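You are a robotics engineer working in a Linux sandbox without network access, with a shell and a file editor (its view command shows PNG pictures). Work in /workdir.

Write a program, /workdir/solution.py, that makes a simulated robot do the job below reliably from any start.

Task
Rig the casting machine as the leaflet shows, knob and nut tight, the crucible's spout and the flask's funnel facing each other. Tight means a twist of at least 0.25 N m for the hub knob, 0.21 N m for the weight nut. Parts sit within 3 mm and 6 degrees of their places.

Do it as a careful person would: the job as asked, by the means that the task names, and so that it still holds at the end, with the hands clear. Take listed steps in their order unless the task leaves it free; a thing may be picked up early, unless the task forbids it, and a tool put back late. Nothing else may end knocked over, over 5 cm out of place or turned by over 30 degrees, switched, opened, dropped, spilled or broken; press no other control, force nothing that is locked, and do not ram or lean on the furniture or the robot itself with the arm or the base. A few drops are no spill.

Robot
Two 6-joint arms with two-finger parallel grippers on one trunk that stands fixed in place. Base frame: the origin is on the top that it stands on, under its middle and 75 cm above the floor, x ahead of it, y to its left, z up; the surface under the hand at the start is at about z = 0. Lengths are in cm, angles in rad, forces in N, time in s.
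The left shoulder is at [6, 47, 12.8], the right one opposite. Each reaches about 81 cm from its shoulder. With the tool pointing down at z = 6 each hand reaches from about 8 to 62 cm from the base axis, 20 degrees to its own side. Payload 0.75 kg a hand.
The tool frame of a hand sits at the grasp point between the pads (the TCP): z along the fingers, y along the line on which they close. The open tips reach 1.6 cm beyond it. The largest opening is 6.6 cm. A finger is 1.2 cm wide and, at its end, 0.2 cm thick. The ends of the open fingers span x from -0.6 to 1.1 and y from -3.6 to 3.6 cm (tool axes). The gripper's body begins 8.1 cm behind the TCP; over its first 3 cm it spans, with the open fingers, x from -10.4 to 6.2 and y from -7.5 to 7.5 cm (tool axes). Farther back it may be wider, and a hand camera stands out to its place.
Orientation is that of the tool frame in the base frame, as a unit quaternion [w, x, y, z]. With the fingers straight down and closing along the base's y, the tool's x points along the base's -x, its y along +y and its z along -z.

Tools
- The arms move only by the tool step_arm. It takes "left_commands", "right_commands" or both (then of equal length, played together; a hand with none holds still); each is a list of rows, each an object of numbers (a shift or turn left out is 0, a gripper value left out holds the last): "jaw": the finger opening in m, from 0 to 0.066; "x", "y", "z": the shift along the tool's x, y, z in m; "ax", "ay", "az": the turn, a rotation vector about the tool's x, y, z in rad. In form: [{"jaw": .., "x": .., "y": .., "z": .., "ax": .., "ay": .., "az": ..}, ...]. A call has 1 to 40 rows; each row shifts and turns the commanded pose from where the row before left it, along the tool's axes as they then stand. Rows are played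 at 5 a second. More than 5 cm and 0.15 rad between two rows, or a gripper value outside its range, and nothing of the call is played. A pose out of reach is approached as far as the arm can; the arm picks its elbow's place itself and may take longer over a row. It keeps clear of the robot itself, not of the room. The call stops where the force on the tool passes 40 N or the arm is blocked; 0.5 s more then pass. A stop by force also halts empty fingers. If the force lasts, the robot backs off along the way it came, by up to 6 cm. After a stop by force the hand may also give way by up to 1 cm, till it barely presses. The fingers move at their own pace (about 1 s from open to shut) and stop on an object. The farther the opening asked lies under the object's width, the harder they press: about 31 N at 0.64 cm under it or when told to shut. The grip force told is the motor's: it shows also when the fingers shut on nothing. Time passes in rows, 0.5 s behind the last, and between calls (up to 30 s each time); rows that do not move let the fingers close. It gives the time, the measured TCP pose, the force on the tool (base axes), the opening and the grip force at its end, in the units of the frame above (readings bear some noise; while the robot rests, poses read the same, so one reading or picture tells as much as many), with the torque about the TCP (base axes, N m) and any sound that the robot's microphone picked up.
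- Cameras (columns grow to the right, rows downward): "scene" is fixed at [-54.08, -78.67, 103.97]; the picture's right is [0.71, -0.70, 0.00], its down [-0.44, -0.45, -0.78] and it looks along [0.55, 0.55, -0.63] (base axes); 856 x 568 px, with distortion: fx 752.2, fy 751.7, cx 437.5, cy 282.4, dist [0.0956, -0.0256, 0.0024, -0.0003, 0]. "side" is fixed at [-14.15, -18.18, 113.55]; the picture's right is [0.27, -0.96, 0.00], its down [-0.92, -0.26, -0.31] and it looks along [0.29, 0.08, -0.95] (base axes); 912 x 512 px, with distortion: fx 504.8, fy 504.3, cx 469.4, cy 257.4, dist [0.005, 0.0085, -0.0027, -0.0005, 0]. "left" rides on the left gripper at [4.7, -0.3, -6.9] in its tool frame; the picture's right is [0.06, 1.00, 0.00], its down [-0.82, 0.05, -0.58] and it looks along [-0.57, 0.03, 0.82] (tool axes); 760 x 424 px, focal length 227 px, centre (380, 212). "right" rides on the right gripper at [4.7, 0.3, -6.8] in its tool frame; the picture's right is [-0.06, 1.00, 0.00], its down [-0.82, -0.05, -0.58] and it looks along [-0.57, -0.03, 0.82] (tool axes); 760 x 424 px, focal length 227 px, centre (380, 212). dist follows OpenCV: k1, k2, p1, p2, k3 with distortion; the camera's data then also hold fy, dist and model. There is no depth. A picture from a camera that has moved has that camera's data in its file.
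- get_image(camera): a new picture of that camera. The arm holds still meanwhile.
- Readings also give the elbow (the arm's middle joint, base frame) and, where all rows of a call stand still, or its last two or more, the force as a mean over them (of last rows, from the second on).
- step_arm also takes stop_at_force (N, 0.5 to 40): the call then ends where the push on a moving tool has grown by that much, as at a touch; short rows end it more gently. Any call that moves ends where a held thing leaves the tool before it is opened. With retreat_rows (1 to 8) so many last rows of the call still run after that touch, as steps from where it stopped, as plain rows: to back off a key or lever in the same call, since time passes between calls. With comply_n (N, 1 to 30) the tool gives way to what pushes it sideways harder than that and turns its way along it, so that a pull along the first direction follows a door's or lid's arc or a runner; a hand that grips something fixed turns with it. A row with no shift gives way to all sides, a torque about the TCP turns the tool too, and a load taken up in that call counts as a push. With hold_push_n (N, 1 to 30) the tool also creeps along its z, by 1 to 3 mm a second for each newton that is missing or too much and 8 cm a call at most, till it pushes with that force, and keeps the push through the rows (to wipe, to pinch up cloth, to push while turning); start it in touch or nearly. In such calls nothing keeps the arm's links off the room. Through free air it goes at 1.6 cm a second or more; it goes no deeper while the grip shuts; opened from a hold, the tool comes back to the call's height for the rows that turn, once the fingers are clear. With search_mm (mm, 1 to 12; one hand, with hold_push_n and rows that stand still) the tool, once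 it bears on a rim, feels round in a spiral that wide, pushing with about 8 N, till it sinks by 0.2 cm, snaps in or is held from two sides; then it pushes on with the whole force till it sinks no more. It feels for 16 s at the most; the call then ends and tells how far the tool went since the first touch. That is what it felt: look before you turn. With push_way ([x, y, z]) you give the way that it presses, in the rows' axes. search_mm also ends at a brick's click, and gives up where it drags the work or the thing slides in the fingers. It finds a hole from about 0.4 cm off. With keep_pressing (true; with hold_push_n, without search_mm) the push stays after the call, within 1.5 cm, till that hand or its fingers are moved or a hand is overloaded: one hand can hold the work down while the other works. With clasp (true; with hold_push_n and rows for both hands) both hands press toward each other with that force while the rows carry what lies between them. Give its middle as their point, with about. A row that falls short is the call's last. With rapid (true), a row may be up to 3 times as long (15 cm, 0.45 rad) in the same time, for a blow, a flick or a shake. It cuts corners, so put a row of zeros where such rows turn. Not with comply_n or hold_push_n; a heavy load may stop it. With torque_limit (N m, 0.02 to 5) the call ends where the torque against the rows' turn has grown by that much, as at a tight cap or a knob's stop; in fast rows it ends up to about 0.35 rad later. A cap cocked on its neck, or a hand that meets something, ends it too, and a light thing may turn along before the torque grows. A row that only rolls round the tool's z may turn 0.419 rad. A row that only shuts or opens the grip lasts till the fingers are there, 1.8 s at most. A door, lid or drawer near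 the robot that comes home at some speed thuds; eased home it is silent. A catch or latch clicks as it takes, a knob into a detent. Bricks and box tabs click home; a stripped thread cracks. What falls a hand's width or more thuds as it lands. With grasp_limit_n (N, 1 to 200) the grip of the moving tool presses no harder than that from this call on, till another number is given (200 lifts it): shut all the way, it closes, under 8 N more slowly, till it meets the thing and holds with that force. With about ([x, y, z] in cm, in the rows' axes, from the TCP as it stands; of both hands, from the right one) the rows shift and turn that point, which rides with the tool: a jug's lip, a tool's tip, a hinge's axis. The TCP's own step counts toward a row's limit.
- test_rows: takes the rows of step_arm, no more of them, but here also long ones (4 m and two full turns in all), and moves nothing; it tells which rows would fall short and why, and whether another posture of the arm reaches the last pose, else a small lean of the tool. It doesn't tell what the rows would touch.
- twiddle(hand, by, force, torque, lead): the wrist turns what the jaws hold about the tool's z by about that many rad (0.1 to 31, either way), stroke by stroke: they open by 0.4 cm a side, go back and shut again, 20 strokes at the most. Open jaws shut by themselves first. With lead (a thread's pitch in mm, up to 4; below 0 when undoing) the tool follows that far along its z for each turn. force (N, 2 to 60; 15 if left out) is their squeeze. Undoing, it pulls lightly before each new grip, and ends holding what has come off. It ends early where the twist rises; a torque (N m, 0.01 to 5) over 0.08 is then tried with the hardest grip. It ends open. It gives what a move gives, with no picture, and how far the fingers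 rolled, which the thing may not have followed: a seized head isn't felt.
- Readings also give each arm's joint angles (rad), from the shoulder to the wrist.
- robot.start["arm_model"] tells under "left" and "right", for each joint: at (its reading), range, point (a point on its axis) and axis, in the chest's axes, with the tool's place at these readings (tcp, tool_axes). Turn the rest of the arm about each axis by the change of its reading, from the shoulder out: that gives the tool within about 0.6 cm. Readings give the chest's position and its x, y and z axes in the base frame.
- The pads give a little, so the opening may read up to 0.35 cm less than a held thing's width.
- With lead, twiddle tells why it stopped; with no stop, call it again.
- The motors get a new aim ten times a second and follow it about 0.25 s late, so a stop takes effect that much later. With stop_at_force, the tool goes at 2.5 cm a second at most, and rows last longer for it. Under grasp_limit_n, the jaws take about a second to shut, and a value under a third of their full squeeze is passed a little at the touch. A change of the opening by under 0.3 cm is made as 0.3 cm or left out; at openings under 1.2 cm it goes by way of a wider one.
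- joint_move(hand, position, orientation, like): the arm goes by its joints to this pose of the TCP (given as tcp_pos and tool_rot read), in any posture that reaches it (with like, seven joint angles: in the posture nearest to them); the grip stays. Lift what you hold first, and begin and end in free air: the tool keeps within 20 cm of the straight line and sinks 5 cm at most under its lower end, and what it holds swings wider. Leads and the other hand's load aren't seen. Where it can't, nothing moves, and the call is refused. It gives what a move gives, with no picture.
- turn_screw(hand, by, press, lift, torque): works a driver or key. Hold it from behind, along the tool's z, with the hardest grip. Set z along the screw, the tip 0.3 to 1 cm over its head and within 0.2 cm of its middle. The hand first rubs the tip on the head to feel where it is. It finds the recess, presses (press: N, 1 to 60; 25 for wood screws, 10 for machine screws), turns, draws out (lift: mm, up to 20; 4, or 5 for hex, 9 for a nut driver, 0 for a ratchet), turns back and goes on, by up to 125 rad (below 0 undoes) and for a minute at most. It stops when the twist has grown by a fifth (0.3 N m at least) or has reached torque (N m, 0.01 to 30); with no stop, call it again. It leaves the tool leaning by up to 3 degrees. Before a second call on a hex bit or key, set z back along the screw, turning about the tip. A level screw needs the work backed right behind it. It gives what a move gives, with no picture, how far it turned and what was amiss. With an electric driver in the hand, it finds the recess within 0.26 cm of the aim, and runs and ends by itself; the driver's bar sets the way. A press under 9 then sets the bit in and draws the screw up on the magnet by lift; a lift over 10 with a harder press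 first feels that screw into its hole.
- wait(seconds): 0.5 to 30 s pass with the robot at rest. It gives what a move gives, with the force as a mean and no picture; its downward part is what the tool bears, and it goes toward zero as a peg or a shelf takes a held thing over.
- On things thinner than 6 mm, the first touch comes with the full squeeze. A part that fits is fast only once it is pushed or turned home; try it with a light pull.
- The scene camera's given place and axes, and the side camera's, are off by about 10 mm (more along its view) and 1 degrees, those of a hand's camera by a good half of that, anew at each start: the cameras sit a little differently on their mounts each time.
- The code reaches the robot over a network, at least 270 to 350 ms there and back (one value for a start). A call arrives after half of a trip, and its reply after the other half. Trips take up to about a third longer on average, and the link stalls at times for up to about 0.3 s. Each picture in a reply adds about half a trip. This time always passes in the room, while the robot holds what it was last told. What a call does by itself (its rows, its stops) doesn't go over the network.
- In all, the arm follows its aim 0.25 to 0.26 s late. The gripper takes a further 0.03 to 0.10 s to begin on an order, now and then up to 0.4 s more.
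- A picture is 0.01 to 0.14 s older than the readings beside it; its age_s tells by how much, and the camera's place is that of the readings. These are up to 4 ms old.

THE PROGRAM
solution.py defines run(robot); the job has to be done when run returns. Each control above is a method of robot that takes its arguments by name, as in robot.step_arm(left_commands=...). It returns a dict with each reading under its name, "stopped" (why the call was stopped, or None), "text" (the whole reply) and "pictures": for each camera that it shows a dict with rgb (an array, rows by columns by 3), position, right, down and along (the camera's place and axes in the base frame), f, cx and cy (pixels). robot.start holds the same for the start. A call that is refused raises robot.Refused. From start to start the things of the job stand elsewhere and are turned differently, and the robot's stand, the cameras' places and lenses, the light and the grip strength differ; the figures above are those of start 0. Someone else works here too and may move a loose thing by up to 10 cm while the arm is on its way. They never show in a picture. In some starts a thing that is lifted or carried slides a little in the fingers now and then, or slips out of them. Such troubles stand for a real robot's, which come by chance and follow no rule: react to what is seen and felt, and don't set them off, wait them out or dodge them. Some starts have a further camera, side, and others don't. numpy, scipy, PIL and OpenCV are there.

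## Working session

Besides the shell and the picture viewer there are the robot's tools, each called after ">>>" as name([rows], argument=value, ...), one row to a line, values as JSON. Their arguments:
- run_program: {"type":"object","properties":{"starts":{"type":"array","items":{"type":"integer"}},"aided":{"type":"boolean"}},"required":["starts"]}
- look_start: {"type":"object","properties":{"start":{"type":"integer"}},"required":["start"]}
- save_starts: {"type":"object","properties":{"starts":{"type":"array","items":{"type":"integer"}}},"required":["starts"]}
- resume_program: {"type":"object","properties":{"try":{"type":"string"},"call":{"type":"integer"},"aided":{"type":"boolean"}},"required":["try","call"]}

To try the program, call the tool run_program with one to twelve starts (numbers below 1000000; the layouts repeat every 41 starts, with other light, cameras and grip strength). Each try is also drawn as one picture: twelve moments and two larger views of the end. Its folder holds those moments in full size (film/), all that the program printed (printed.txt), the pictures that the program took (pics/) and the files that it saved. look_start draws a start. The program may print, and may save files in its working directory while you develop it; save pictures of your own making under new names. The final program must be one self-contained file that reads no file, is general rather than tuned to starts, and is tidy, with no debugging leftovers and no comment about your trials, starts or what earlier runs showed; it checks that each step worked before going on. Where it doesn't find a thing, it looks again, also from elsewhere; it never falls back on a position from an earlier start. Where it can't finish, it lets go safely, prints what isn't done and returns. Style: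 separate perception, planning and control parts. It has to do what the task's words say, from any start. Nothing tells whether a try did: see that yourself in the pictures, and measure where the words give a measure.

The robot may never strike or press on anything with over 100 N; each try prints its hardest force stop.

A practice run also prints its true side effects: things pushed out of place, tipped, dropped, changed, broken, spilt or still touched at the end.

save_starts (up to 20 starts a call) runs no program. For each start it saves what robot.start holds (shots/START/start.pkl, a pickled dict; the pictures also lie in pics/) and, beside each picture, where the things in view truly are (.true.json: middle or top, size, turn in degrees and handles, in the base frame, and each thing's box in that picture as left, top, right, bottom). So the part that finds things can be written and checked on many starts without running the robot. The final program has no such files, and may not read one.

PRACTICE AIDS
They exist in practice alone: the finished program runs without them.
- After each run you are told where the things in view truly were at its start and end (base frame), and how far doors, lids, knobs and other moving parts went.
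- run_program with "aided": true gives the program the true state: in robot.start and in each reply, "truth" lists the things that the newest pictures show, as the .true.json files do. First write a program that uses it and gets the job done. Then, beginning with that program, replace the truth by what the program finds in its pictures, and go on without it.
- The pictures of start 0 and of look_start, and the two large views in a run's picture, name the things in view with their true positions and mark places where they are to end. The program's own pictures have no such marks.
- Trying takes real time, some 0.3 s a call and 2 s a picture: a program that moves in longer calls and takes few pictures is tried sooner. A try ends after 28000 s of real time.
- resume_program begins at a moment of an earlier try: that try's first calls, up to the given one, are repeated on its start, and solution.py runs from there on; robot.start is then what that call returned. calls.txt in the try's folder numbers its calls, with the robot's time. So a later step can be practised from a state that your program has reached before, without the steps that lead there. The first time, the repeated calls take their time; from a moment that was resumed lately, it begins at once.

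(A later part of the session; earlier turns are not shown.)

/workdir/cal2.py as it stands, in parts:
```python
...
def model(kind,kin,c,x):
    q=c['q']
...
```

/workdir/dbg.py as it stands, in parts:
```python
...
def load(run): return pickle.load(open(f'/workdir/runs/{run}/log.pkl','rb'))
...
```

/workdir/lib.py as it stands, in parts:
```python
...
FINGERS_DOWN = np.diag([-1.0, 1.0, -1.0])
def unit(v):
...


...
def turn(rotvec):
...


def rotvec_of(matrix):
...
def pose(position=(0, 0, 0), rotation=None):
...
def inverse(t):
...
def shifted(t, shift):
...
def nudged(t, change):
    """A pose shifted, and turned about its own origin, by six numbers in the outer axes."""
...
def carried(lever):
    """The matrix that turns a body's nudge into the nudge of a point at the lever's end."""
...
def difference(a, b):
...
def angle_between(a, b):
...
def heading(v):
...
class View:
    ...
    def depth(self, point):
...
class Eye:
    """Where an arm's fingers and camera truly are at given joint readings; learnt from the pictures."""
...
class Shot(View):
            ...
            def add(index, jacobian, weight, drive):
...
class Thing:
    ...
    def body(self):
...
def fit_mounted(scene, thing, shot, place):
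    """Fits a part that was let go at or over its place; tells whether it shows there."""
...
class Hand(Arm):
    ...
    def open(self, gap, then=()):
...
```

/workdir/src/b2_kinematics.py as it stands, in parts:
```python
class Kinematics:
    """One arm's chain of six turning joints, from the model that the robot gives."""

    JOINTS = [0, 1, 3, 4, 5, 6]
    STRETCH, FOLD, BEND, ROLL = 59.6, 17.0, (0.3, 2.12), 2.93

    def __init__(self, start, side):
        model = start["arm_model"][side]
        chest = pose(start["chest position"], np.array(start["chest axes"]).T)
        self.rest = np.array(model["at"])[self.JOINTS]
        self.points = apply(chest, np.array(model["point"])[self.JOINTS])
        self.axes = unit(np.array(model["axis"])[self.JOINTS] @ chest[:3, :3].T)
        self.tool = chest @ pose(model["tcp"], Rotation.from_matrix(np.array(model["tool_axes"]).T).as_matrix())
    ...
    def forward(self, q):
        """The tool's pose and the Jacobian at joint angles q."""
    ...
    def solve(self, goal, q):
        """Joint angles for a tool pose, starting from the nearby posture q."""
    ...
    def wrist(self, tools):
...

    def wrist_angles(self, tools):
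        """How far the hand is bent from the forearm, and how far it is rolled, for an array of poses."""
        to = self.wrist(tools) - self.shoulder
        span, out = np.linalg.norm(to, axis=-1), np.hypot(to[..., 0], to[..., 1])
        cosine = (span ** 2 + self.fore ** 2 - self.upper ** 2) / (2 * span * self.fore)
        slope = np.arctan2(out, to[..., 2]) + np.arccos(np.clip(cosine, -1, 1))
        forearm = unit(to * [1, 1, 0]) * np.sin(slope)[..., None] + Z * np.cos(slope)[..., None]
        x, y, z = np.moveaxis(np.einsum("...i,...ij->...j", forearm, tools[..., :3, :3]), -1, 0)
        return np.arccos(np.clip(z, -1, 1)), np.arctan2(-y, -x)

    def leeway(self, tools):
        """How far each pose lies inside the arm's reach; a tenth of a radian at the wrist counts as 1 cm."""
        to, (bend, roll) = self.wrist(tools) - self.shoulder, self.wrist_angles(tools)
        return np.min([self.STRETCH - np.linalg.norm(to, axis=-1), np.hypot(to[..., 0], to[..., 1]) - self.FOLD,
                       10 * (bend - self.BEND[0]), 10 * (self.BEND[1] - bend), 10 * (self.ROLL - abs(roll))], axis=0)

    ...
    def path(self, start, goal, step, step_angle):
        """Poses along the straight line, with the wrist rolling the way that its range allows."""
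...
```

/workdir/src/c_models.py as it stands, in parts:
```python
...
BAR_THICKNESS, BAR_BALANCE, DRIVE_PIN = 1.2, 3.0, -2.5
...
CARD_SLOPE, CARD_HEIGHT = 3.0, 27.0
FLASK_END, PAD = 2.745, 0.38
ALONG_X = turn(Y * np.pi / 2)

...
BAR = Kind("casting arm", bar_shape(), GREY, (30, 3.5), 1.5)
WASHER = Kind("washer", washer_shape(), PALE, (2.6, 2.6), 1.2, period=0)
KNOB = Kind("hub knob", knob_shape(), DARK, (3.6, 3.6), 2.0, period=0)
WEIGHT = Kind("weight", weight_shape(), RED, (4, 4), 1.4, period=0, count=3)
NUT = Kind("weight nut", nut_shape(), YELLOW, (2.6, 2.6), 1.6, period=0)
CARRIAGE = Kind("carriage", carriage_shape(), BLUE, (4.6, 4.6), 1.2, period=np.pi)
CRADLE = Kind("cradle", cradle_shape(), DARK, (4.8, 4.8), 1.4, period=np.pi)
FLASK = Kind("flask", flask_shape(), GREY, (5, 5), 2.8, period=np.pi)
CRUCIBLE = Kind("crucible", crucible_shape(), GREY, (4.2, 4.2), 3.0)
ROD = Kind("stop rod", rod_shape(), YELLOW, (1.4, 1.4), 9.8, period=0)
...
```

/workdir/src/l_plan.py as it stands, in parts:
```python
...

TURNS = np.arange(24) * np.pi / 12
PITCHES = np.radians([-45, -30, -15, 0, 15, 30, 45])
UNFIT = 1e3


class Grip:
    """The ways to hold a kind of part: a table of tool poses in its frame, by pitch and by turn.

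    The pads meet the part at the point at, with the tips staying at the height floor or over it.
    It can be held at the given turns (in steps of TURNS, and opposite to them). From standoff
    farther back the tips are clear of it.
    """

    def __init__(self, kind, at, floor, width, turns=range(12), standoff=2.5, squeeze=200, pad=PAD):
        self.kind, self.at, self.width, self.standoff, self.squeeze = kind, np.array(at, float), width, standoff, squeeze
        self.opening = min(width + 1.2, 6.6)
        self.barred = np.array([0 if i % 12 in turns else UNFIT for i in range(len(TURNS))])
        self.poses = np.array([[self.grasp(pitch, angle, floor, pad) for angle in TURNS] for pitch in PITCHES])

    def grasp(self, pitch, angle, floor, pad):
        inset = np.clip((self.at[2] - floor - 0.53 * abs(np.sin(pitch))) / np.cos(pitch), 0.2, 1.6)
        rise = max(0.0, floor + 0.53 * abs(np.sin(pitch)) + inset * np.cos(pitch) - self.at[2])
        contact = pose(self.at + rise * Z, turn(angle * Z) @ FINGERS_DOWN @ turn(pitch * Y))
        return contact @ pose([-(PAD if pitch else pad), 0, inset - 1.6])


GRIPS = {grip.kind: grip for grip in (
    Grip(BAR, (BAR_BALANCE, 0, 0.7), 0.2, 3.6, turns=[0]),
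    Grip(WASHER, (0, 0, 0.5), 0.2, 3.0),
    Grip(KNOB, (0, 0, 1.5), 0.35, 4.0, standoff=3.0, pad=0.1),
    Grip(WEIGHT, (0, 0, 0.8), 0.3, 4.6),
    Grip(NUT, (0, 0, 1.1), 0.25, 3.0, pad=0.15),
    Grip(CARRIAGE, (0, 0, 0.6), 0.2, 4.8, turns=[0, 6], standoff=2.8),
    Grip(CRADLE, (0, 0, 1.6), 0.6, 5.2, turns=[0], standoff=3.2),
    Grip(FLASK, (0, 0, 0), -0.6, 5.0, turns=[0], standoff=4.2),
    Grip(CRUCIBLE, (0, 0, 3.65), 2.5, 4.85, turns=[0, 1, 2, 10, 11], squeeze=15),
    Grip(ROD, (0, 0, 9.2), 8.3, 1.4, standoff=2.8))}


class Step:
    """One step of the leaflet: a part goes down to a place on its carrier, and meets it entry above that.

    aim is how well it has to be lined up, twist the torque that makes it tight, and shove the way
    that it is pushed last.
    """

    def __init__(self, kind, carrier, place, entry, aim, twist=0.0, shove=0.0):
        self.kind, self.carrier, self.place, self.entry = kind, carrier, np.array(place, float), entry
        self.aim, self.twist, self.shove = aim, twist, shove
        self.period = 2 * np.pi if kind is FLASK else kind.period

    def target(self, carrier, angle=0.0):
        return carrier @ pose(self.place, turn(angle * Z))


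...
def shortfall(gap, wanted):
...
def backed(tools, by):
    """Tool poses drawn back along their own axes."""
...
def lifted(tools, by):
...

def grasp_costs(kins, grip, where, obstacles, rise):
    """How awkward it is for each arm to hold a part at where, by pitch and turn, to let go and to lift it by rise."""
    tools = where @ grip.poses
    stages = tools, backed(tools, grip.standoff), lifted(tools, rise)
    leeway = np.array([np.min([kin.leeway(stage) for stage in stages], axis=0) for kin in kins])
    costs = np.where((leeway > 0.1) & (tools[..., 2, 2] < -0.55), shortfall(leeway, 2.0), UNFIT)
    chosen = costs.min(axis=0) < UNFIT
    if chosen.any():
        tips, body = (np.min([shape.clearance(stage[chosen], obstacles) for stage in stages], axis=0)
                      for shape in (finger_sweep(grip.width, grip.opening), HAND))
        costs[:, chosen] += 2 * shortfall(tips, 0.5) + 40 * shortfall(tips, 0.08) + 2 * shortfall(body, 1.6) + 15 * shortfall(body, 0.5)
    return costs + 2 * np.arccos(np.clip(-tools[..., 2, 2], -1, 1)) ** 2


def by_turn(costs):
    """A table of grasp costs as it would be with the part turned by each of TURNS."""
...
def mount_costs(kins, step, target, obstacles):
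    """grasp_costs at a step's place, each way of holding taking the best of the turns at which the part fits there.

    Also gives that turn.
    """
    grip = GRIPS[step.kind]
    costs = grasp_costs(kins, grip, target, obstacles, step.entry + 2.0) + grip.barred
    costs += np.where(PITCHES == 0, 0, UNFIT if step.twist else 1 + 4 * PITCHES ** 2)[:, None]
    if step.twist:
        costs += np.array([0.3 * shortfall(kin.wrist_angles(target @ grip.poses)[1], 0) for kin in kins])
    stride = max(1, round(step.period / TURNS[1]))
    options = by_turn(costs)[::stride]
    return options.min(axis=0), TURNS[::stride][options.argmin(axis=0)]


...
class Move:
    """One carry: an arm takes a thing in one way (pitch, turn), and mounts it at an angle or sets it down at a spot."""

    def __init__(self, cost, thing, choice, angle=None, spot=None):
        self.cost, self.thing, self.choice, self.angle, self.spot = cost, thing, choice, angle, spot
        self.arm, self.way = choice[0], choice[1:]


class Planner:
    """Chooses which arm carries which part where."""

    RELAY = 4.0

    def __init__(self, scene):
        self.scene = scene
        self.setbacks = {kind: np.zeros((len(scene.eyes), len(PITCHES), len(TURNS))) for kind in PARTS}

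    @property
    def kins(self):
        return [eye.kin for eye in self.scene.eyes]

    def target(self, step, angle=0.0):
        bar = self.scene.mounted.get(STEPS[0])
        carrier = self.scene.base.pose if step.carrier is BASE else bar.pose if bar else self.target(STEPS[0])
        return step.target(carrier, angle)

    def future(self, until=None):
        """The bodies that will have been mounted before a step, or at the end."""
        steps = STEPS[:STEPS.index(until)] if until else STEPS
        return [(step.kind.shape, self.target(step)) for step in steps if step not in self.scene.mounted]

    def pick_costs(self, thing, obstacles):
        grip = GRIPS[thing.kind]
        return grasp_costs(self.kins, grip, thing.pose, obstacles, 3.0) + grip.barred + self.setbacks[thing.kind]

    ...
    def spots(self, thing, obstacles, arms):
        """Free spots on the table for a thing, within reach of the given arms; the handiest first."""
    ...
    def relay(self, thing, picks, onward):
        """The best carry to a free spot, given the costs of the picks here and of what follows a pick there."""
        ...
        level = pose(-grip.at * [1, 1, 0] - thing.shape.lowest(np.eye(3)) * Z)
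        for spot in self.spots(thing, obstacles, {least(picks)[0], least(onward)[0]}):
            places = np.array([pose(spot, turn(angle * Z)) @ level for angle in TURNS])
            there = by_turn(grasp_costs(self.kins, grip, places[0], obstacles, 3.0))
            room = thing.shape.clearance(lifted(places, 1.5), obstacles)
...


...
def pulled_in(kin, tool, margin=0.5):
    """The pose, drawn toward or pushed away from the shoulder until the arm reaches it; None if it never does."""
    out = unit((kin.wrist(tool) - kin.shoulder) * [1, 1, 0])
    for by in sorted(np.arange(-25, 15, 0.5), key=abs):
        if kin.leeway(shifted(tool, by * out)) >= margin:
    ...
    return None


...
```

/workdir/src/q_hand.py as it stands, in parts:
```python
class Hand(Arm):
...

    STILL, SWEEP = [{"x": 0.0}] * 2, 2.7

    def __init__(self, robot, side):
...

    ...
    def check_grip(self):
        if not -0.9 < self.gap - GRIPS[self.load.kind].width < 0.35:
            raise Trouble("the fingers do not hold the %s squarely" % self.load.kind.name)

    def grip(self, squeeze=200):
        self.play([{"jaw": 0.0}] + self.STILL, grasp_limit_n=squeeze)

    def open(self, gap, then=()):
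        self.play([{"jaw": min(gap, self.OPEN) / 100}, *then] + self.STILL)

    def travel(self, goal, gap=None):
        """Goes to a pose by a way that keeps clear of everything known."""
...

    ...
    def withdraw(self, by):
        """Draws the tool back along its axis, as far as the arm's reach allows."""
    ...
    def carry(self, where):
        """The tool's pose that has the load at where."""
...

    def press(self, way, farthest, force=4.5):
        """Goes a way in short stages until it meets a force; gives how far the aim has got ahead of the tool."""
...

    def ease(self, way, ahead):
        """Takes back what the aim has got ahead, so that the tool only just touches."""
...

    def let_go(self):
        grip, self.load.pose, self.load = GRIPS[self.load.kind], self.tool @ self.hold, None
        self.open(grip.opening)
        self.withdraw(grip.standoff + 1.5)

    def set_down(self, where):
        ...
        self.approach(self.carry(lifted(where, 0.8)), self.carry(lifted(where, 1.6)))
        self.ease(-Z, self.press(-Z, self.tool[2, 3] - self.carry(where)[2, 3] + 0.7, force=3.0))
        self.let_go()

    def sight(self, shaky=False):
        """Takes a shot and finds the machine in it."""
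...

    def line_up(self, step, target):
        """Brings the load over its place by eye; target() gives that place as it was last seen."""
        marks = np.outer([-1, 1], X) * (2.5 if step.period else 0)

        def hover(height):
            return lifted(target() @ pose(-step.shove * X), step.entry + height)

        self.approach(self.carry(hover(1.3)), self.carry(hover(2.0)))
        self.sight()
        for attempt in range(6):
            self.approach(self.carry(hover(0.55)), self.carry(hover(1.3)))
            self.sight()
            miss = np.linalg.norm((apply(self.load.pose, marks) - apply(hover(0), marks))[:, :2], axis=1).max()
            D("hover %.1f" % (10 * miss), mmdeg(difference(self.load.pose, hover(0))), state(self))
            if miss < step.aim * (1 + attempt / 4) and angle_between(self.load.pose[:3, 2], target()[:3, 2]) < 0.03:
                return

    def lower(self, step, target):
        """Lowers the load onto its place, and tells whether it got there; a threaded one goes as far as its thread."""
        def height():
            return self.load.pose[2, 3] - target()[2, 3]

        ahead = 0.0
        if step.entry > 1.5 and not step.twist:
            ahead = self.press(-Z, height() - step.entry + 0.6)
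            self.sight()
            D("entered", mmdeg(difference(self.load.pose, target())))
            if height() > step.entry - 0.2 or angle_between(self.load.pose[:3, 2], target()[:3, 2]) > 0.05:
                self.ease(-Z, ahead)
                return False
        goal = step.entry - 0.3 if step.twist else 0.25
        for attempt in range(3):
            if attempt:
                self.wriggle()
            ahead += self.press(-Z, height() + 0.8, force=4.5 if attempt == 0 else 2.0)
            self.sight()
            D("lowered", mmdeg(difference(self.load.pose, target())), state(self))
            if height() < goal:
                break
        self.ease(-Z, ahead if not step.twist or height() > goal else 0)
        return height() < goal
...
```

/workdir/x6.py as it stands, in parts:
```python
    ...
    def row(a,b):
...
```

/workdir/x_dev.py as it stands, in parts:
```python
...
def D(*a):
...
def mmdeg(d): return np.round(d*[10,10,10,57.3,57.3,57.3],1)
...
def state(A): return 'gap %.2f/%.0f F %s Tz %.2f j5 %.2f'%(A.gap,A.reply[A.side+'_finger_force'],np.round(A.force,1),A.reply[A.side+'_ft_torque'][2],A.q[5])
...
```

```bash
cd /workdir && cut -c1-90 runs/022_start11/log.txt
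```

```text
left 3 (0, 0, 0)
 34 ...................################## (row 21: the arm would meet the robot's body; sh
 32 ...................################## (row 21: the arm would meet the robot's body; sh
 30 ...................################## (row 21: the arm would meet the robot's body; sh
 28 ..................################### (row 20: the arm would meet the robot's body; sh
 26 ..................################### (row 20: the arm would meet the robot's body; sh
 24 .................#################### (row 19: the arm would meet the robot's body; sh
 22 .................#################### (row 19: the arm would meet the robot's body; sh
 20 .................#################### (row 19: the arm would meet the robot's body; sh
 18 ................##################### (row 18: the arm would meet the robot's body; sh
 16 ................##################### (row 18: the arm would meet the robot's body; sh
 14 ...............###################### (row 17: the arm would meet the robot's body; sh
 12 ...............###################### (row 17: the arm would meet the robot's body; sh
 10 ..............####################### (row 16: the arm would meet the robot's body; sh
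  8 ..............####################### (row 16: the arm would meet the robot's body; sh
  6 .............######################## (row 15: the arm would meet the robot's body; sh
  4 .............######################## (row 15: the arm would meet the robot's body; sh
  2 ............######################### (row 14: the arm would meet the robot's body; sh
  0 ............######################### (row 14: the arm would meet the robot's body; sh
 -2 ...........########################## (row 13: the arm would meet the robot's body; sh
 -4 ...........########################## (row 13: the arm would meet the robot's body; sh
 -6 ..........########################### (row 12: the arm would meet the robot's body; sh
 -8 ..........########################### (row 12: the arm would meet the robot's body; sh
-10 #####.....########################### (row 2: joint 2 at its end (1 is at the shoulder
-12 ##################################### (row 2: the arm is stretched; short by 5.2 cm an
right 3 (0, 0, 0)
 34 ...................################## (row 21: the arm would meet the robot's body; sh
 32 ...................################## (row 21: the arm would meet the robot's body; sh
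 30 ...................################## (row 21: the arm would meet the robot's body; sh
 28 ..................################### (row 20: the arm would meet the robot's body; sh
 26 ..................################### (row 20: the arm would meet the robot's body; sh
 24 .................#################### (row 19: the arm would meet the robot's body; sh
 22 .................#################### (row 19: the arm would meet the robot's body; sh
 20 .................#################### (row 19: the arm would meet the robot's body; sh
 18 ................##################### (row 18: the arm would meet the robot's body; sh
 16 ................##################### (row 18: the arm would meet the robot's body; sh
 14 ...............###################### (row 17: the arm would meet the robot's body; sh
 12 ...............###################### (row 17: the arm would meet the robot's body; sh
 10 ..............####################### (row 16: the arm would meet the robot's body; sh
  8 ..............####################### (row 16: the arm would meet the robot's body; sh
  6 .............######################## (row 15: the arm would meet the robot's body; sh
  4 .............######################## (row 15: the arm would meet the robot's body; sh
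  2 ##################################### (row 2: the arm would meet the other arm; short 
  0 ##################################### (row 2: the arm would meet the other arm; short 
 -2 ##################################### (row 2: the arm would meet the other arm; short 
 -4 ##################################### (row 2: the arm would meet the other arm; short 
 -6 ##################################### (row 2: the arm would meet the other arm; short 
 -8 ##################################### (row 2: the arm would meet the other arm; short 
-10 ##################################### (row 2: the arm would meet the other arm; short 
-12 ##################################### (row 2: the arm would meet the other arm; short 
left 20 (0, 0, 0)
 34 ....................################# (row 22: the arm would meet the robot's body; sh
 32 ...................################## (row 21: the arm would meet the robot's body; sh
 30 ...................################## (row 21: the arm would meet the robot's body; sh
 28 ..................################### (row 20: the arm would meet the robot's body; sh
 26 ..................################### (row 20: the arm would meet the robot's body; sh
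 24 .................#################### (row 19: the arm would meet the robot's body; sh
 22 .................#################### (row 19: the arm would meet the robot's body; sh
 20 ................##################### (row 18: the arm would meet the robot's body; sh
 18 ................##################### (row 18: the arm would meet the robot's body; sh
 16 ...............###################### (row 17: the arm would meet the robot's body; sh
 14 ...............###################### (row 17: the arm would meet the robot's body; sh
 12 ...............###################### (row 17: the arm would meet the robot's body; sh
 10 ..............####################### (row 16: the arm would meet the robot's body; sh
  8 ..............####################### (row 16: the arm would meet the robot's body; sh
  6 .............######################## (row 15: the arm would meet the robot's body; sh
  4 .............######################## (row 15: the arm would meet the robot's body; sh
  2 ............######################### (row 14: the arm would meet the robot's body; sh
  0 ............######################### (row 14: the arm would meet the robot's body; sh
 -2 ...........########################## (row 13: the arm would meet the robot's body; sh
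 -4 #####......########################## (row 2: the arm is stretched; short by 1.6 cm an
 -6 ##################################### (row 2: the arm is stretched; short by 3.7 cm an
 -8 ##################################### (row 2: the arm is stretched; short by 5.8 cm an
-10 ##################################### (row 2: the arm is stretched; short by 7.8 cm an
-12 ##################################### (row 2: the arm is stretched; short by 9.9 cm an
left 3 (-0.5, 0, 0)
 34 .........############################ (row 11: the arm would meet the robot's body; sh
 32 ..........########################### (row 12: the arm would meet the robot's body; sh
 30 ............######################### (row 14: the arm would meet the robot's body; sh
 28 ...................################## (row 21: the arm would meet the robot's body; sh
 26 ....................################# (row 22: the arm would meet the robot's body; sh
 24 ....................################# (row 22: the arm would meet the robot's body; sh
 22 ...................################## (row 21: the arm would meet the robot's body; sh
 20 ...................################## (row 21: the arm would meet the robot's body; sh
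 18 ..................################### (row 20: the arm would meet the robot's body; sh
 16 ..................################### (row 20: the arm would meet the robot's body; sh
 14 .................#################### (row 19: the arm would meet the robot's body; sh
 12 .................#################### (row 19: the arm would meet the robot's body; sh
 10 ................##################### (row 18: the arm would meet the robot's body; sh
  8 ................##################### (row 18: the arm would meet the robot's body; sh
  6 ................##################### (row 18: the arm would meet the robot's body; sh
  4 ...............###################### (row 17: the arm would meet the robot's body; sh
  2 ...............###################### (row 17: the arm would meet the robot's body; sh
  0 ..............####################### (row 16: the arm would meet the robot's body; sh
 -2 ..............####################### (row 16: the arm would meet the robot's body; sh
 -4 .............######################## (row 15: the arm would meet the robot's body; sh
 -6 .............######################## (row 15: the arm would meet the robot's body; sh
 -8 ............######################### (row 14: the arm would meet the robot's body; sh
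-10 ............######################### (row 14: the arm would meet the robot's body; sh
-12 ...........########################## (row 13: the arm would meet the robot's body; sh
left 3 (0, 0.5, 0)
 34 .....................################ (row 23: the arm would meet the robot's body; sh
 32 ............................######### (row 30: the arm would meet the robot's body; sh
 30 ............................######### (row 30: the arm would meet the robot's body; sh
 28 ............................######### (row 30: the arm would meet the robot's body; sh
 26 ...........................########## (row 29: the arm would meet the robot's body; sh
 24 ...........................########## (row 29: the arm would meet the robot's body; sh
 22 ..........................########### (row 28: the arm would meet the robot's body; sh
 20 ..........................########### (row 28: the arm would meet the robot's body; sh
 18 ..........................########### (row 28: the arm would meet the robot's body; sh
 16 .........................############ (row 27: the arm would meet the robot's body; sh
 14 .........................############ (row 27: the arm would meet the robot's body; sh
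 12 ........................############# (row 26: the arm would meet the robot's body; sh
 10 ........................############# (row 26: the arm would meet the robot's body; sh
  8 .......................############## (row 25: the arm would meet the robot's body; sh
  6 ......................############### (row 24: the arm would meet the robot's body; sh
  4 ....................################# (row 22: the arm would meet the robot's body; sh
  2 ....................################# (row 22: the arm would meet the robot's body; sh
  0 ....................################# (row 22: the arm would meet the robot's body; sh
 -2 ....................################# (row 22: the arm would meet the robot's body; sh
 -4 ....................################# (row 22: the arm would meet the robot's body; sh
 -6 ####................################# (row 2: the arm is stretched; short by 2.5 cm an
 -8 #######.............################# (row 2: the arm is stretched; short by 5.1 cm an
-10 ############.......################## (row 2: the arm is stretched; short by 7.4 cm an
-12 ##################################### (row 2: the arm is stretched; short by 9.7 cm an
```

```bash
cd /workdir
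cat off.py | head -40; cat > /tmp/n.py <<'E'
import json,glob,numpy as np
for s in range(40):
    T={}
    for f in glob.glob('/workdir/shots/%d/pics/*.true.json'%s):
        d=json.load(open(f)); d=d if isinstance(d,list) else d.get('things',d)
        for t in d: T[(t['name'],tuple(t['centre']))]=t
    out=[]
    for t in T.values():
        x,y,z=t['centre']
        b=np.arctan2(47-abs(y),x-6)
        if b>1.27 and z<12 and abs(y)<60: 
            need=(6+0.245*(47-abs(y))-x)*0.97
            out.append('%s (%.0f,%.0f,%.1f) yaw %d lean %.0f'%(t['name'].split()[-1],x,y,z,t['yaw'],np.degrees(np.arcsin(np.clip(need/20.6,-1,1)))))
    if out: print(s,'; '.join(out))
E
./py /tmp/n.py
```

```text
# offline helpers on survey logs
from dbg import *
import time,types
SH=dict(base=base_shape(),bar=bar_shape(),washer=washer_shape(),weight=weight_shape(),knob=knob_shape(),nut=nut_shape(),carriage=carriage_shape(),cradle=cradle_shape(),flask=flask_shape(),crucible=crucible_shape(),rod=rod_shape())
names={'casting arm':'bar','thick washer':'washer','counterweight':'weight','hub knob':'knob','weight nut':'nut','stop rod':'rod','flask cradle':'cradle','plaster flask':'flask','crucible carriage':'carriage','crucible':'crucible'}
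def all_truth(d):
    out={}
    for T in [d['start']['truth']]+[e['truth'] for e in d['log'] if e.get('truth')]:
        for t in T: out[(t['name'],)+tuple(np.round(np.array(t['centre'])/1.5) if t['name']=='counterweight' else ())]=t
    return list(out.values())
def truth_pose(t):
    c=np.array(t['centre'],float); R=Rz(t['yaw']); o=c-[0,0,t['size'][2]/2]; n=names.get(t['name'])
    if n=='crucible': o-=R[:,0]*0.75
    if n=='bar': o-=R[:,0]*1.8
    if n=='flask': o=c
    return pose(o,R)
def nominal_mount(start,side):
    p=start['pictures'][side]; kin=Kinematics(start,side)
    q=np.array(start[side+'_joint angles'])[Kinematics.JOINTS]
    cam=pose(p['position'],Rotation.from_matrix(np.column_stack([p['right'],p['down'],p['along']])).as_matrix())
    return inverse(kin.forward(q)[0])@cam
def shots_of(d,verbose=False):
    eyes={}; shots=[]
    for side in('left','right'):
        E=eyes[side]=Eye(Kinematics(d['start'],side),nominal_mount(d['start'],side)); m0=E.mount
        es=[e for e in d['log'] if e['side']==side and e['tag']=='survey']
        F=E.find_mount([e['pic'] for e in es],np.mean([e['r'][side+'_finger_gap'] for e in es]))
        if verbose: print(side,'mount %.2f'%F.support,difference(E.mount,m0)*[1,1,1,57,57,57],np.sqrt(np.diag(F.spread))*[1,1,1,57,57,57])
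        for e in es: shots.append(Shot(e['pic'],E,np.array(e['r'][side+'_joint angles'])[Kinematics.JOINTS],6.6))
    return eyes,shots
RUNS=[0,2,3,5,6,10,11,15,16,22,29]
KIND=dict(base=BASE,bar=BAR,washer=WASHER,weight=WEIGHT,knob=KNOB,nut=NUT,carriage=CARRIAGE,cradle=CRADLE,flask=FLASK,crucible=CRUCIBLE,rod=ROD)
def truth_of(T,kind,p):
    c=[t for t in T if KIND.get(names.get(t['name'])) is kind]
    if not c: return None,99
    m=apply(p,kind.shape.ball[0]); t=min(c,key=lambda t:np.linalg.norm(m-t['centre'])); return t,np.linalg.norm(m-t['centre'])
0 counterweight (14,22,0.7) yaw -9 lean -4; cradle (2,-12,1.4) yaw -60 lean 35
2 arm (11,16,3.7) yaw 94 lean 6; carriage (9,-19,0.9) yaw 34 lean 10
4 arm (18,-4,4.9) yaw -73 lean -3; counterweight (9,32,0.7) yaw -91 lean 3; rest (17,4,0.6) yaw -77 lean -0
5 carriage (10,-18,0.9) yaw -155 lean 8
6 cradle (12,-24,1.4) yaw -107 lean -1
7 arm (15,16,3.7) yaw 83 lean -4; rest (17,-2,0.6) yaw -99 lean -0
8 arm (17,-10,4.6) yaw 93 lean -4; crucible (7,-31,1.9) yaw 112 lean 9; knob (5,13,1.1) yaw -47 lean 26; rest (15,-6,0.6) yaw -69 lean 3
9 washer (13,2,0.4) yaw -117 lean 10
11 washer (14,8,0.4) yaw 70 lean 3; carriage (12,-15,0.9) yaw -150 lean 6; knob (15,16,1.1) yaw -80 lean -3
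12 crucible (11,-6,1.9) yaw -48 lean 13
13 arm (14,4,3.7) yaw -102 lean 8
14 knob (9,-1,1.1) yaw 9 lean 23
15 arm (16,-1,3.7) yaw -93 lean 5; counterweight (9,22,0.7) yaw -78 lean 8
16 washer (16,-4,0.4) yaw 99 lean 3
17 counterweight (7,20,0.7) yaw -141 lean 14; flask (12,-19,2.5) yaw 63 lean 4; knob (5,28,1.1) yaw 17 lean 16
18 counterweight (10,7,0.7) yaw 11 lean 15
19 arm (16,11,4.7) yaw -73 lean -4
20 arm (15,-4,4.7) yaw -80 lean 4; crucible (8,-28,1.9) yaw -124 lean 6; rest (16,-8,0.6) yaw -104 lean -2
21 arm (13,2,3.7) yaw 76 lean 11
22 washer (-1,22,0.4) yaw -120 lean 39
23 counterweight (10,12,0.7) yaw 32 lean 12
24 arm (18,-2,4.7) yaw -103 lean -1; counterweight (8,20,0.7) yaw -98 lean 12; crucible (9,-30,1.9) yaw -59 lean 2
26 arm (13,4,3.7) yaw 82 lean 10
27 washer (12,-2,0.4) yaw -122 lean 12; crucible (6,-15,1.9) yaw -48 lean 21
28 arm (18,2,4.9) yaw -90 lean -2; counterweight (9,14,0.7) yaw 18 lean 14; cradle (9,-7,1.4) yaw -168 lean 18; carriage (3,-26,0.9) yaw -48 lean 22; nut (2,12,0.8) yaw -34 lean 35; rest (18,2,0.6) yaw -90 lean -2
29 cradle (10,-10,1.4) yaw 98 lean 14; carriage (18,5,0.9) yaw -32 lean -4
30 arm (12,6,4.3) yaw 81 lean 11; rest (14,10,0.6) yaw -80 lean 2
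31 counterweight (11,17,0.7) yaw -155 lean 8; flask (9,-26,2.5) yaw 36 lean 6
32 counterweight (10,34,0.7) yaw -24 lean -2
33 washer (12,20,0.4) yaw 163 lean 1; nut (9,10,0.8) yaw 86 lean 15
34 arm (16,-2,4.1) yaw -85 lean 2; washer (11,28,0.4) yaw -101 lean -2; carriage (1,-31,0.9) yaw -50 lean 26
35 arm (17,-3,4.1) yaw -85 lean -1; knob (7,16,1.1) yaw 97 lean 19
36 cradle (13,-16,1.4) yaw 37 lean 1
37 carriage (6,-31,0.9) yaw -82 lean 9; knob (6,27,1.1) yaw -177 lean 13; nut (5,9,0.8) yaw 59 lean 30; rest (17,-4,0.6) yaw -85 lean -1
38 carriage (5,-10,0.9) yaw 175 lean 29
39 counterweight (6,21,0.7) yaw -56 lean 17; crucible (8,-16,1.9) yaw 121 lean 15
```

```bash
cd /workdir && cp -r src old/src_ctx4 && python3 - <<'E'
import re
def sub(f,a,b,n=1):
    s=open(f).read(); assert s.count(a)>=1,(f,a); open(f,'w').write(s.replace(a,b,n))
K='src/b2_kinematics.py'
sub(K,"STRETCH, FOLD, BEND, ROLL = 59.6, 17.0, (0.3, 2.12), 2.93","STRETCH, FOLD, SWING, BEND, ROLL = 59.6, 17.0, 1.333, (0.3, 2.12), 2.93")
sub(K,'''    def wrist_angles(self, tools):''','''    @property
    def outward(self):
        """The normal of the upright plane through the shoulder past which the arm would meet the robot's body."""
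        inward = unit(np.cross(self.axes[0], self.points[4] - self.shoulder))
        return -turn(self.axes[0] * (self.SWING - self.rest[0])) @ inward

    def wrist_angles(self, tools):''')
sub(K,'''np.hypot(to[..., 0], to[..., 1]) - self.FOLD,
                       10 * (bend''','''np.hypot(to[..., 0], to[..., 1]) - self.FOLD,
                       to @ self.outward, 10 * (bend''')
L='src/l_plan.py'
s=open(L).read()
a=s.index('TURNS = '); b=s.index('class Step:')
s=s[:a]+'''TURNS = np.arange(24) * np.pi / 12
PITCHES, ROLLS = np.radians(np.array(list(itertools.product((0, -7, 7, -14, 14), (0, -15, 15, -28, 28, -37, 37, -44, 44)))).T[::-1])
UNFIT = 1e3


class Grip:
    """The ways to hold a kind of part: a table of tool poses in its frame, by lean and by turn.

    The pads meet the part at the point at, with the tips staying at the height floor or over it.
    They lie square on it at the given turns (in steps of TURNS, and opposite to them) and with no
    roll; at the turns askew, or rolled by up to roll, they hold it well enough to set it down
    elsewhere. From standoff farther back the tips are clear of it.
    """

    def __init__(self, kind, at, floor, width, turns=range(12), askew=(), roll=0.0, standoff=2.5, squeeze=200):
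        self.kind, self.at, self.width, self.standoff, self.squeeze = kind, np.array(at, float), width, standoff, squeeze
        self.opening = min(width + 1.2, 6.6)
        self.costs = np.add.outer(np.where(abs(ROLLS) > roll, UNFIT, 25 * abs(ROLLS)),
                                  [0 if i % 12 in turns else 7 if i % 12 in askew else UNFIT for i in range(len(TURNS))])
        self.square = self.costs == 0
        self.poses = np.array([[pose(self.at, turn(angle * Z)) @ grasp for angle in TURNS]
                               for grasp in map(self.grasp, PITCHES, ROLLS, itertools.repeat(self.at[2] - floor))])

    def grasp(self, pitch, roll, depth):
        depth -= 0.53 * abs(np.sin(pitch)) + self.opening / 2 * abs(np.sin(roll))
        inset = np.clip(depth / np.cos(pitch), 0.2, 1.6)
        contact = pose(max(0.0, inset * np.cos(pitch) - depth) * Z, FINGERS_DOWN @ turn(roll * X) @ turn(pitch * Y))
        return contact @ pose([-PAD, 0, inset - 1.6])


GRIPS = {grip.kind: grip for grip in (
    Grip(BAR, (BAR_BALANCE, 0, 0.7), 0.2, 3.6, turns=[0], roll=0.13),
    Grip(WASHER, (0, 0, 0.5), 0.2, 3.0),
    Grip(KNOB, (0, 0, 1.5), 0.35, 4.0, standoff=3.0),
    Grip(WEIGHT, (0, 0, 0.8), 0.3, 4.6),
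    Grip(NUT, (0, 0, 1.1), 0.25, 3.0),
    Grip(CARRIAGE, (0, 0, 0.6), 0.2, 4.8, turns=[0, 6], askew=[1, 5, 7, 11], standoff=2.8),
    Grip(CRADLE, (0, 0, 1.6), 0.6, 5.2, turns=[0], askew=[1, 11], roll=0.25, standoff=3.2),
    Grip(FLASK, (0, 0, 0), -0.6, 5.0, turns=[0], roll=0.25, standoff=4.2),
    Grip(CRUCIBLE, (0, 0, 3.65), 2.5, 4.85, turns=[0, 1, 2, 10, 11], askew=[3, 9], roll=0.13, squeeze=15),
    Grip(ROD, (0, 0, 9.2), 8.3, 1.4, standoff=2.8))}


'''+s[b:]
open(L,'w').write(s)
sub(L,'''def grasp_costs(kins, grip, where, obstacles, rise):
    """How awkward it is for each arm to hold a part at where, by pitch and turn, to let go and to lift it by rise."""''','''def grasp_costs(kins, grip, where, obstacles, rise, wanted):
    """How awkward it is for each arm to hold a part at where in the wanted ways, to let go and to lift it by rise."""''')
sub(L,"costs = np.where((leeway > 0.1) & (tools[..., 2, 2] < -0.55), shortfall(leeway, 2.0), UNFIT)","costs = np.where(wanted & (leeway > 0.1) & (tools[..., 2, 2] < -0.55), shortfall(leeway, 2.0), UNFIT)")
sub(L,'''    costs = grasp_costs(kins, grip, target, obstacles, step.entry + 2.0) + grip.barred
    costs += np.where(PITCHES == 0, 0, UNFIT if step.twist else 1 + 4 * PITCHES ** 2)[:, None]
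''','''    wanted = grip.square & (PITCHES * step.twist == 0)[:, None]
    costs = grasp_costs(kins, grip, target, obstacles, step.entry + 2.0, wanted) + (abs(np.sign(PITCHES)) + 4 * PITCHES ** 2)[:, None]
''')
sub(L,"one way (pitch, turn)","one way (lean, turn)")
sub(L,"return grasp_costs(self.kins, grip, thing.pose, obstacles, 3.0) + grip.barred + self.setbacks[thing.kind]","return grasp_costs(self.kins, grip, thing.pose, obstacles, 3.0, grip.costs < UNFIT) + grip.costs + self.setbacks[thing.kind]")
sub(L,'''        for spot in self.spots(''','''        leans = np.any(picks < picks.min() + 3, axis=(0, 2)) | np.any(onward < onward.min() + 3, axis=(0, 2))
        for spot in self.spots(''')
sub(L,"there = by_turn(grasp_costs(self.kins, grip, places[0], obstacles, 3.0))","there = by_turn(grasp_costs(self.kins, grip, places[0], obstacles, 3.0, leans[:, None]))")
sub(L,'''    out = unit((kin.wrist(tool) - kin.shoulder) * [1, 1, 0])
    for by in sorted(''','''    tool = shifted(tool, shortfall((kin.wrist(tool) - kin.shoulder) @ kin.outward, margin + 0.1) * kin.outward)
    out = unit(np.cross(kin.outward, np.cross(kin.wrist(tool) - kin.shoulder, kin.outward)) * [1, 1, 0]
               if (kin.wrist(tool) - kin.shoulder) @ kin.outward < 3 else (kin.wrist(tool) - kin.shoulder) * [1, 1, 0])
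    for by in sorted(''')
E
cat > src/p_arm.py <<'E'


# ======================================================================================
# Control
# ======================================================================================

class Trouble(Exception):
    """Something did not go as planned."""


class Arm:
    """Moves one arm, making up for the sag and the friction of its soft joints.

    Each joint trails its motor's aim by an amount that depends on the way it last moved, so
    the aim is led by that amount.
    """

    OPEN, PLAY, RUN_UP = 6.6, 0.001, 0.007

    def __init__(self, robot, side):
        self.robot, self.side = robot, side
        self.model = Kinematics(robot.start, side)
        self.read(robot.start)
        self.ways = np.zeros(6)
        self.aim = self.q + self.lead(self.q)
        picture = robot.start["pictures"][side]
        axes = Rotation.from_matrix(np.column_stack([picture[key] for key in ("right", "down", "along")])).as_matrix()
        self.eye = Eye(self.model, inverse(self.model.forward(self.q)[0]) @ pose(picture["position"], axes))

    @property
    def kin(self):
        return self.eye.kin

    @property
    def tool(self):
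        return self.kin.forward(self.q)[0]

    def picture(self):
        return self.robot.get_image(camera=self.side)["pictures"][self.side]

    def read(self, reply):
        self.reply = reply
        self.q = np.array(reply[self.side + "_joint angles"])[Kinematics.JOINTS]
        self.gap = reply[self.side + "_finger_gap"]
        self.force = np.array(reply.get(self.side + "_mean force", reply[self.side + "_contact_force"]))

    def lead(self, q):
        """How far each motor's aim leads its joint."""
        load = np.clip(q[1] + 0.15, -0.3, 0.6)
        sag = np.array([0, -13 - 11 * load, -7, 0, -3, 0])
        return 1e-3 * (sag + self.ways * np.array([4.5, 7 + 8 * load, 7, 2.2, 2.0, 6.0]))

    def joints_along(self, poses):
        return list(itertools.accumulate(poses, lambda q, t: self.kin.solve(t, q), initial=self.q))[1:]

    def aims_for(self, postures):
        """The aims that lead the joints through the postures; notes the way that each joint last turns in them."""
        mark = self.aim - self.lead(self.q)
        for q in postures:
            self.ways = np.where((abs(q - mark) > self.PLAY) & ((q - mark) * self.ways <= 0), np.sign(q - mark), self.ways)
            mark = np.where((q - mark) * self.ways > 0, q, mark)
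            yield q + self.lead(q)

    @staticmethod
    def rows(step):
        """A step in the tool's frame as rows that are short enough."""
        shift, rotvec = step[:3, 3], rotvec_of(step)
        count = int(max(np.linalg.norm(shift) / 4.8, np.linalg.norm(rotvec) / 0.148)) + 1
        return [dict(zip(("x", "y", "z", "ax", "ay", "az"),
                         map(float, np.r_[turn(-rotvec * i / count) @ shift / 100, rotvec] / count)))
                for i in range(count)]

    def send(self, aims, gap=None, rest=4, **options):
        """Gives the motors their aims one after the other; tells why that ended early, if it did."""
        aims = [self.aim, *aims]
        poses = [self.model.forward(aim)[0] for aim in aims]
        rows = [row for a, b in zip(poses, poses[1:]) for row in self.rows(inverse(a) @ b)] or [{}]
        if gap is not None:
            rows[0]["jaw"] = float(min(gap, self.OPEN)) / 100
        rows = [row or {"x": 0.0} for row in rows + [{}] * rest]
        for first in range(0, len(rows), 40):
            self.read(self.robot.step_arm(**{self.side + "_commands": rows[first:first + 40]}, **options))
            if self.reply["stopped"] or "out of reach" in self.reply["text"]:
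                self.aim, self.ways = self.q, np.zeros(6)
                return self.reply["stopped"] or "out of reach"
        self.aim = aims[-1]
        return ""

    def follow(self, postures, gap=None, rest=4, touching=False):
        """Leads the joints through the postures; if they end in free air, that tells where the motors aim."""
        stop = self.send(list(self.aims_for(postures)), gap, rest)
        if stop:
            raise Trouble("the %s arm was held up (%s)" % (self.side, stop))
        if not touching:
            self.aim = self.q + self.lead(self.q)

    def relax(self):
        """Aims the motors at where the joints are, so that the tool pushes no more."""
        self.ways = np.zeros(6)
        self.send([self.q + self.lead(self.q)], rest=2)

    def move(self, goal, step=3.0, **options):
        """Moves the tool along a straight line, at step cm a row."""
        self.follow(self.joints_along(self.kin.path(self.tool, goal, step, 0.105)), **options)

    def approach(self, goal, start, **options):
        """Comes to goal slowly by way of start, so that each joint arrives from the same side every time."""
        first = self.joints_along(self.kin.path(self.tool, start, 1.5, 0.105))
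        last = self.kin.solve(goal, first[-1])
        swept = last - first[-1]
        ways = np.where(swept < -self.PLAY / 2, -1, 1)
        extra = ways * shortfall(ways * swept, self.RUN_UP)
        count = int(np.linalg.norm(goal[:3, 3] - start[:3, 3]) / 0.8) + 3
        shares = 1 - np.linspace(1, 0, count + 1) ** 1.5
        line = self.joints_along([nudged(start, s * difference(goal, start)) for s in shares])
        self.follow(first[:-1] + [line[0] - extra] + [q - (1 - s) * extra for q, s in zip(line, shares)], **options)

    def creep(self, change):
        """Turns some joints a little, each arriving the way it last came, while the others stay as they stand."""
        back = self.RUN_UP * self.ways * (change != 0)
        self.follow([self.q + change - share * back for share in (1, 1, 0.6, 0.25, 0)])

    def dipped(self, q, depth):
        """The posture in which the shoulder alone has lowered the tool by depth."""
        return q - np.eye(6)[1] * depth / self.kin.forward(q)[1][2, 1]
E
python3 - <<'E'
f='/workdir/src/q_hand.py'
s=open(f).read()
def between(a,b,new):
    global s
    i=s.index(a); j=s.index(b,i) if b else len(s); s=s[:i]+new+s[j:]
s=s.replace('''    STILL, SWEEP = [{"x": 0.0}] * 2, 2.7
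''','''    SWEEP = 2.65
''')
between('    def grip(self','    def travel(','''    def grip(self, squeeze=200):
        self.send([], 0.0, 2, grasp_limit_n=squeeze)

    def open(self, gap):
        self.send([], gap, 2)

''')
s=s.replace("if not -0.9 < self.gap - GRIPS[self.load.kind].width < 0.35:","if not -0.9 < self.gap - GRIPS[self.load.kind].width < 0.55:")
between('    def press(self','    def let_go(','''    def press(self, way, farthest, force=4.5, by_shoulder=False):
        """Goes a way in short stages until it meets a force.

        By the shoulder alone the tool sinks along an arc from which no other joint's friction leads it astray.
        """
        free, start, q = self.force @ way, self.tool, self.q
        for stage in np.array_split(np.arange(0.15, farthest + 0.1, 0.15), max(1, round(farthest / 0.4))):
            self.follow([self.dipped(q, gone) for gone in stage] if by_shoulder else
                        self.joints_along([shifted(start, gone * way) for gone in stage]), rest=3, touching=True)
            behind = stage[-1] - (self.tool[:3, 3] - start[:3, 3]) @ way
            D("  press %.2f behind %.2f" % (stage[-1], behind), mmdeg(difference(self.tool, start)), state(self))
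            if behind > 0.9 or (behind > 0.15 or by_shoulder) and free - self.force @ way > force:
                return

''')
s=s.replace("self.ease(-Z, self.press(-Z, self.tool[2, 3] - self.carry(where)[2, 3] + 0.7, force=3.0))\n","self.press(-Z, self.tool[2, 3] - self.carry(where)[2, 3] + 0.7, force=3.0)\n")
s=s.replace('''        self.open(grip.opening)
        self.withdraw(''','''        self.relax()
        self.open(grip.opening)
        self.withdraw(''')
between('    def line_up(self',None,'''    def line_up(self, step, target):
        """Brings the load over its place by eye, so that the shoulder can lower it there; target() gives that place."""
        def entry():
            return lifted(target() @ pose(-step.shove * X), step.entry)

        def hover(height):
            return self.kin.forward(self.dipped(self.kin.solve(self.carry(entry()), self.q), -height))[0]

        self.approach(hover(1.2), hover(1.9))
        for attempt in range(8):
            self.sight()
            height = self.load.pose[2, 3] - entry()[2, 3]
            tool, jacobian = self.kin.forward(self.dipped(self.q, height))
            miss = difference(entry(), tool @ self.hold) * [1, 1, 0, 1, 1, step.period > 0]
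            off = np.linalg.norm(miss[:2]) + 2 * abs(miss[5])
            D("hover %.1f height %.1f" % (10 * off, 10 * height), mmdeg(miss), state(self))
            if off > 0.4 or not 0.2 < height < 1.0 or np.linalg.norm(miss[3:5]) > 0.03:
                self.approach(hover(0.6), hover(1.3))
            elif off > step.aim * (0.7 + attempt / 8):
                slopes = (carried(tool[:3, :3] @ self.hold[:3, 3]) @ jacobian)[np.ix_([0, 1, 2, 5], [1, 3, 4, 5])]
                self.creep(np.r_[0, 0, 0, np.linalg.solve(slopes, miss[[0, 1, 2, 5]])[1:]])
            else:
                return
        self.sight()

    def lower(self, step, target):
        """Lowers the load onto its place, and tells whether it got there; a threaded one goes as far as its thread."""
        def height():
            return self.load.pose[2, 3] - target()[2, 3]

        self.press(-Z, height() - step.entry + 0.6, force=3.5, by_shoulder=True)
        self.sight()
        D("entered", mmdeg(difference(self.load.pose, target())))
        if height() > step.entry - 0.12 or angle_between(self.load.pose[:3, 2], target()[:3, 2]) > 0.06:
            return False
        for attempt in range(3):
            if attempt:
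                self.wriggle()
            self.relax()
            self.press(-Z, height() + 0.8, force=4.5 if attempt == 0 else 3.0)
            self.sight()
            D("lowered", mmdeg(difference(self.load.pose, target())), state(self))
            if height() < (step.entry - 0.25 if step.twist else 0.25):
                return True
        return False

    def wriggle(self):
        """Moves the tool round a small circle, so that a load that bears on an edge slips off it."""
        circle = [shifted(self.tool, 0.12 * turn(angle * Z) @ X) for angle in TURNS[::2]]
        self.follow(self.joints_along(circle + [self.tool]), touching=True)

    def mount(self, step, target):
        """Brings the load to its place and lets go of it there."""
        self.travel(pulled_in(self.kin, self.carry(lifted(target() @ pose(-3 * step.shove * X), step.entry + 3.0)), 0.2))
        self.sight()
        for _ in range(6):
            self.line_up(step, target)
            if self.lower(step, target):
                break
            self.move(self.carry(lifted(self.load.pose, target()[2, 3] + step.entry + 1.5 - self.load.pose[2, 3])), step=0.6)
            self.sight()
        else:
            raise Trouble("the %s does not go onto its place" % step.kind.name)
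        if step.shove:
            self.relax()
            self.press(target()[:3, 0], step.shove + 0.7, force=5.0)
        if step.twist:
            self.screw(step, target)
        self.let_go()

    def rolling(self, axis, angle, pace, sink=0.0):
        """The postures in which the tool turns clockwise about a body's z axis, pace a row, and sinks along it."""
        shares = np.linspace(0, 1, int(abs(angle) / pace) + 2)[1:]
        return self.joints_along([axis @ pose(-s * sink * Z, turn(-s * angle * Z)) @ inverse(axis) @ self.tool for s in shares])

    def regrip(self, step, target, roll):
        """Lets go of a threaded part, rolls the wrist back to an angle, and takes the part anew by eye."""
        part, grip, self.load = self.load, GRIPS[step.kind], None

        def grasp():
            place = lifted(target(), max(part.pose[2, 3] - target()[2, 3], 0.0)) @ grip.poses[0, 0]
            return target() @ pose(rotation=turn(heading(self.tool[:3, 0]) * Z - heading(place[:3, 0]) * Z)) @ inverse(target()) @ place

        self.open(grip.opening + 0.3)
        self.move(backed(grasp(), 0.3), step=0.5, rest=3)
        self.follow(self.rolling(target(), self.q[5] - roll, 0.12))
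        shot = self.sight(shaky=True)
        if not fit_mounted(self.scene, part, shot, lifted(target(), part.pose[2, 3] - target()[2, 3])):
            raise Trouble("the %s does not show on its thread" % step.kind.name)
        self.approach(grasp(), backed(grasp(), 0.6))
        D("regrip height %.2f" % (part.pose[2, 3] - target()[2, 3]), mmdeg(difference(self.tool, grasp())))
        self.load, self.hold = part, inverse(self.tool) @ part.pose
        self.grip()
        self.check_grip()

    def twist(self, target, angle, pace, torque):
        """Turns a threaded part on by an angle; tells whether its torque grew by so much on the way."""
        postures = self.rolling(target(), angle, pace, THREAD * angle)
        stop = self.send(list(self.aims_for(postures)), rest=0, torque_limit=torque)
        D("twist", state(self), stop, mmdeg(difference(self.tool, self.kin.forward(postures[-1])[0])))
        if stop and "torque" not in stop:
            raise Trouble("the %s arm was held up (%s)" % (self.side, stop))
        return bool(stop)

    def screw(self, step, target):
        """Runs a threaded part down its thread stroke by stroke, and tightens it."""
        for _ in range(20):
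            roll = self.q[5]
            met = self.twist(target, roll + self.SWEEP, 0.12, 0.12)
            self.load.pose = lifted(self.load.pose, -THREAD * (roll - self.q[5]))
            seated = met and self.load.pose[2, 3] - target()[2, 3] < 0.2
            self.regrip(step, target, np.clip(self.q[5] + 0.5, -1, 2.0) if seated else self.SWEEP)
            if seated:
                break
        else:
            raise Trouble("the %s does not run down its thread" % step.kind.name)
        for margin in (0.1, 0.1, 0.07, 0.05, 0.03, 0.03):
            if self.twist(target, 0.6, 0.03, step.twist + margin):
                return
            self.regrip(step, target, np.clip(self.q[5] + 0.5, -1, 2.0))
        raise Trouble("the %s does not get tight" % step.kind.name)
''')
open(f,'w').write(s)
f='/workdir/src/c_models.py'
s=open(f).read()
s=s.replace("FLASK_END, PAD = 2.745, 0.38\n","FLASK_END, PAD = 2.745, 0.35\nTHREAD = 0.15 / (2 * np.pi)\n")
open(f,'w').write(s)
E
python3 build.py x_dev.py; cat offscene.py | head -30; cat /tmp/p.py | head -30
```

```text
# builds scenes from survey logs and caches them
from off import *
import sys,os
def scene_of(s,fresh=False):
    f='runs/010_start%d/scene.pkl'%s; d=load('010_start%d'%s); eyes,shots=shots_of(d)
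    S=Scene(list(eyes.values()))
    if fresh or not os.path.exists(f):
        for E in eyes.values(): E.find_table_tint([v for v in shots if v.eye is E])
        S.find_base(shots); S.find_top(shots)
        for k in range(3):
            if not S.find_parts(shots,S.missing(),[0,0.35,0.7,1.1,1.57] if k else [0,0.35]) and k: break
            S.refine(shots)
        S.heights=clutter(shots,S.things,S.top)
        pickle.dump(([(t.kind.name,t.pose) for t in S.things],S.top,S.heights,[E.errors for E in S.eyes]),open(f,'wb'))
    th,S.top,S.heights,errs=pickle.load(open(f,'rb')); K={k.name:k for k in PARTS+(BASE,)}
    S.things=[Thing(K[n],T) for n,T in th]; S.base=S.things[0]
    for E,e in zip(S.eyes,errs): E.nudge(e-E.errors)
    return S
if __name__=='__main__':
    for s in map(int,sys.argv[1:]): scene_of(s,True)
from offscene import *
for s in RUNS:
    S=scene_of(s); kins=[E.kin for E in S.eyes]; t0=time.time(); out=[]; done=[]
    for st in STEPS:
        T=(S.base if st.carrier is BASE else S.all_of(BAR)[0]).pose@st.place
        th=[t for t in S.all_of(st.kind) if t not in done][0]; ob=S.obstacles(th)
        P=grasp_costs(kins,GRIPS[st.kind],th.pose,ob,3); M,k=mount_costs(kins,st,T,ob); C=P+M
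        i=np.unravel_index(C.argmin(),C.shape)
        out.append('%s %.0f/%.0f/%.0f'%(st.kind.name.split()[-1][:4],min(P.min(),99),min(M.min(),99),min(C.min(),99)))
        th.pose=T; done.append(th)
    print(s,' '.join(out),'%.1fs'%(time.time()-t0))
```

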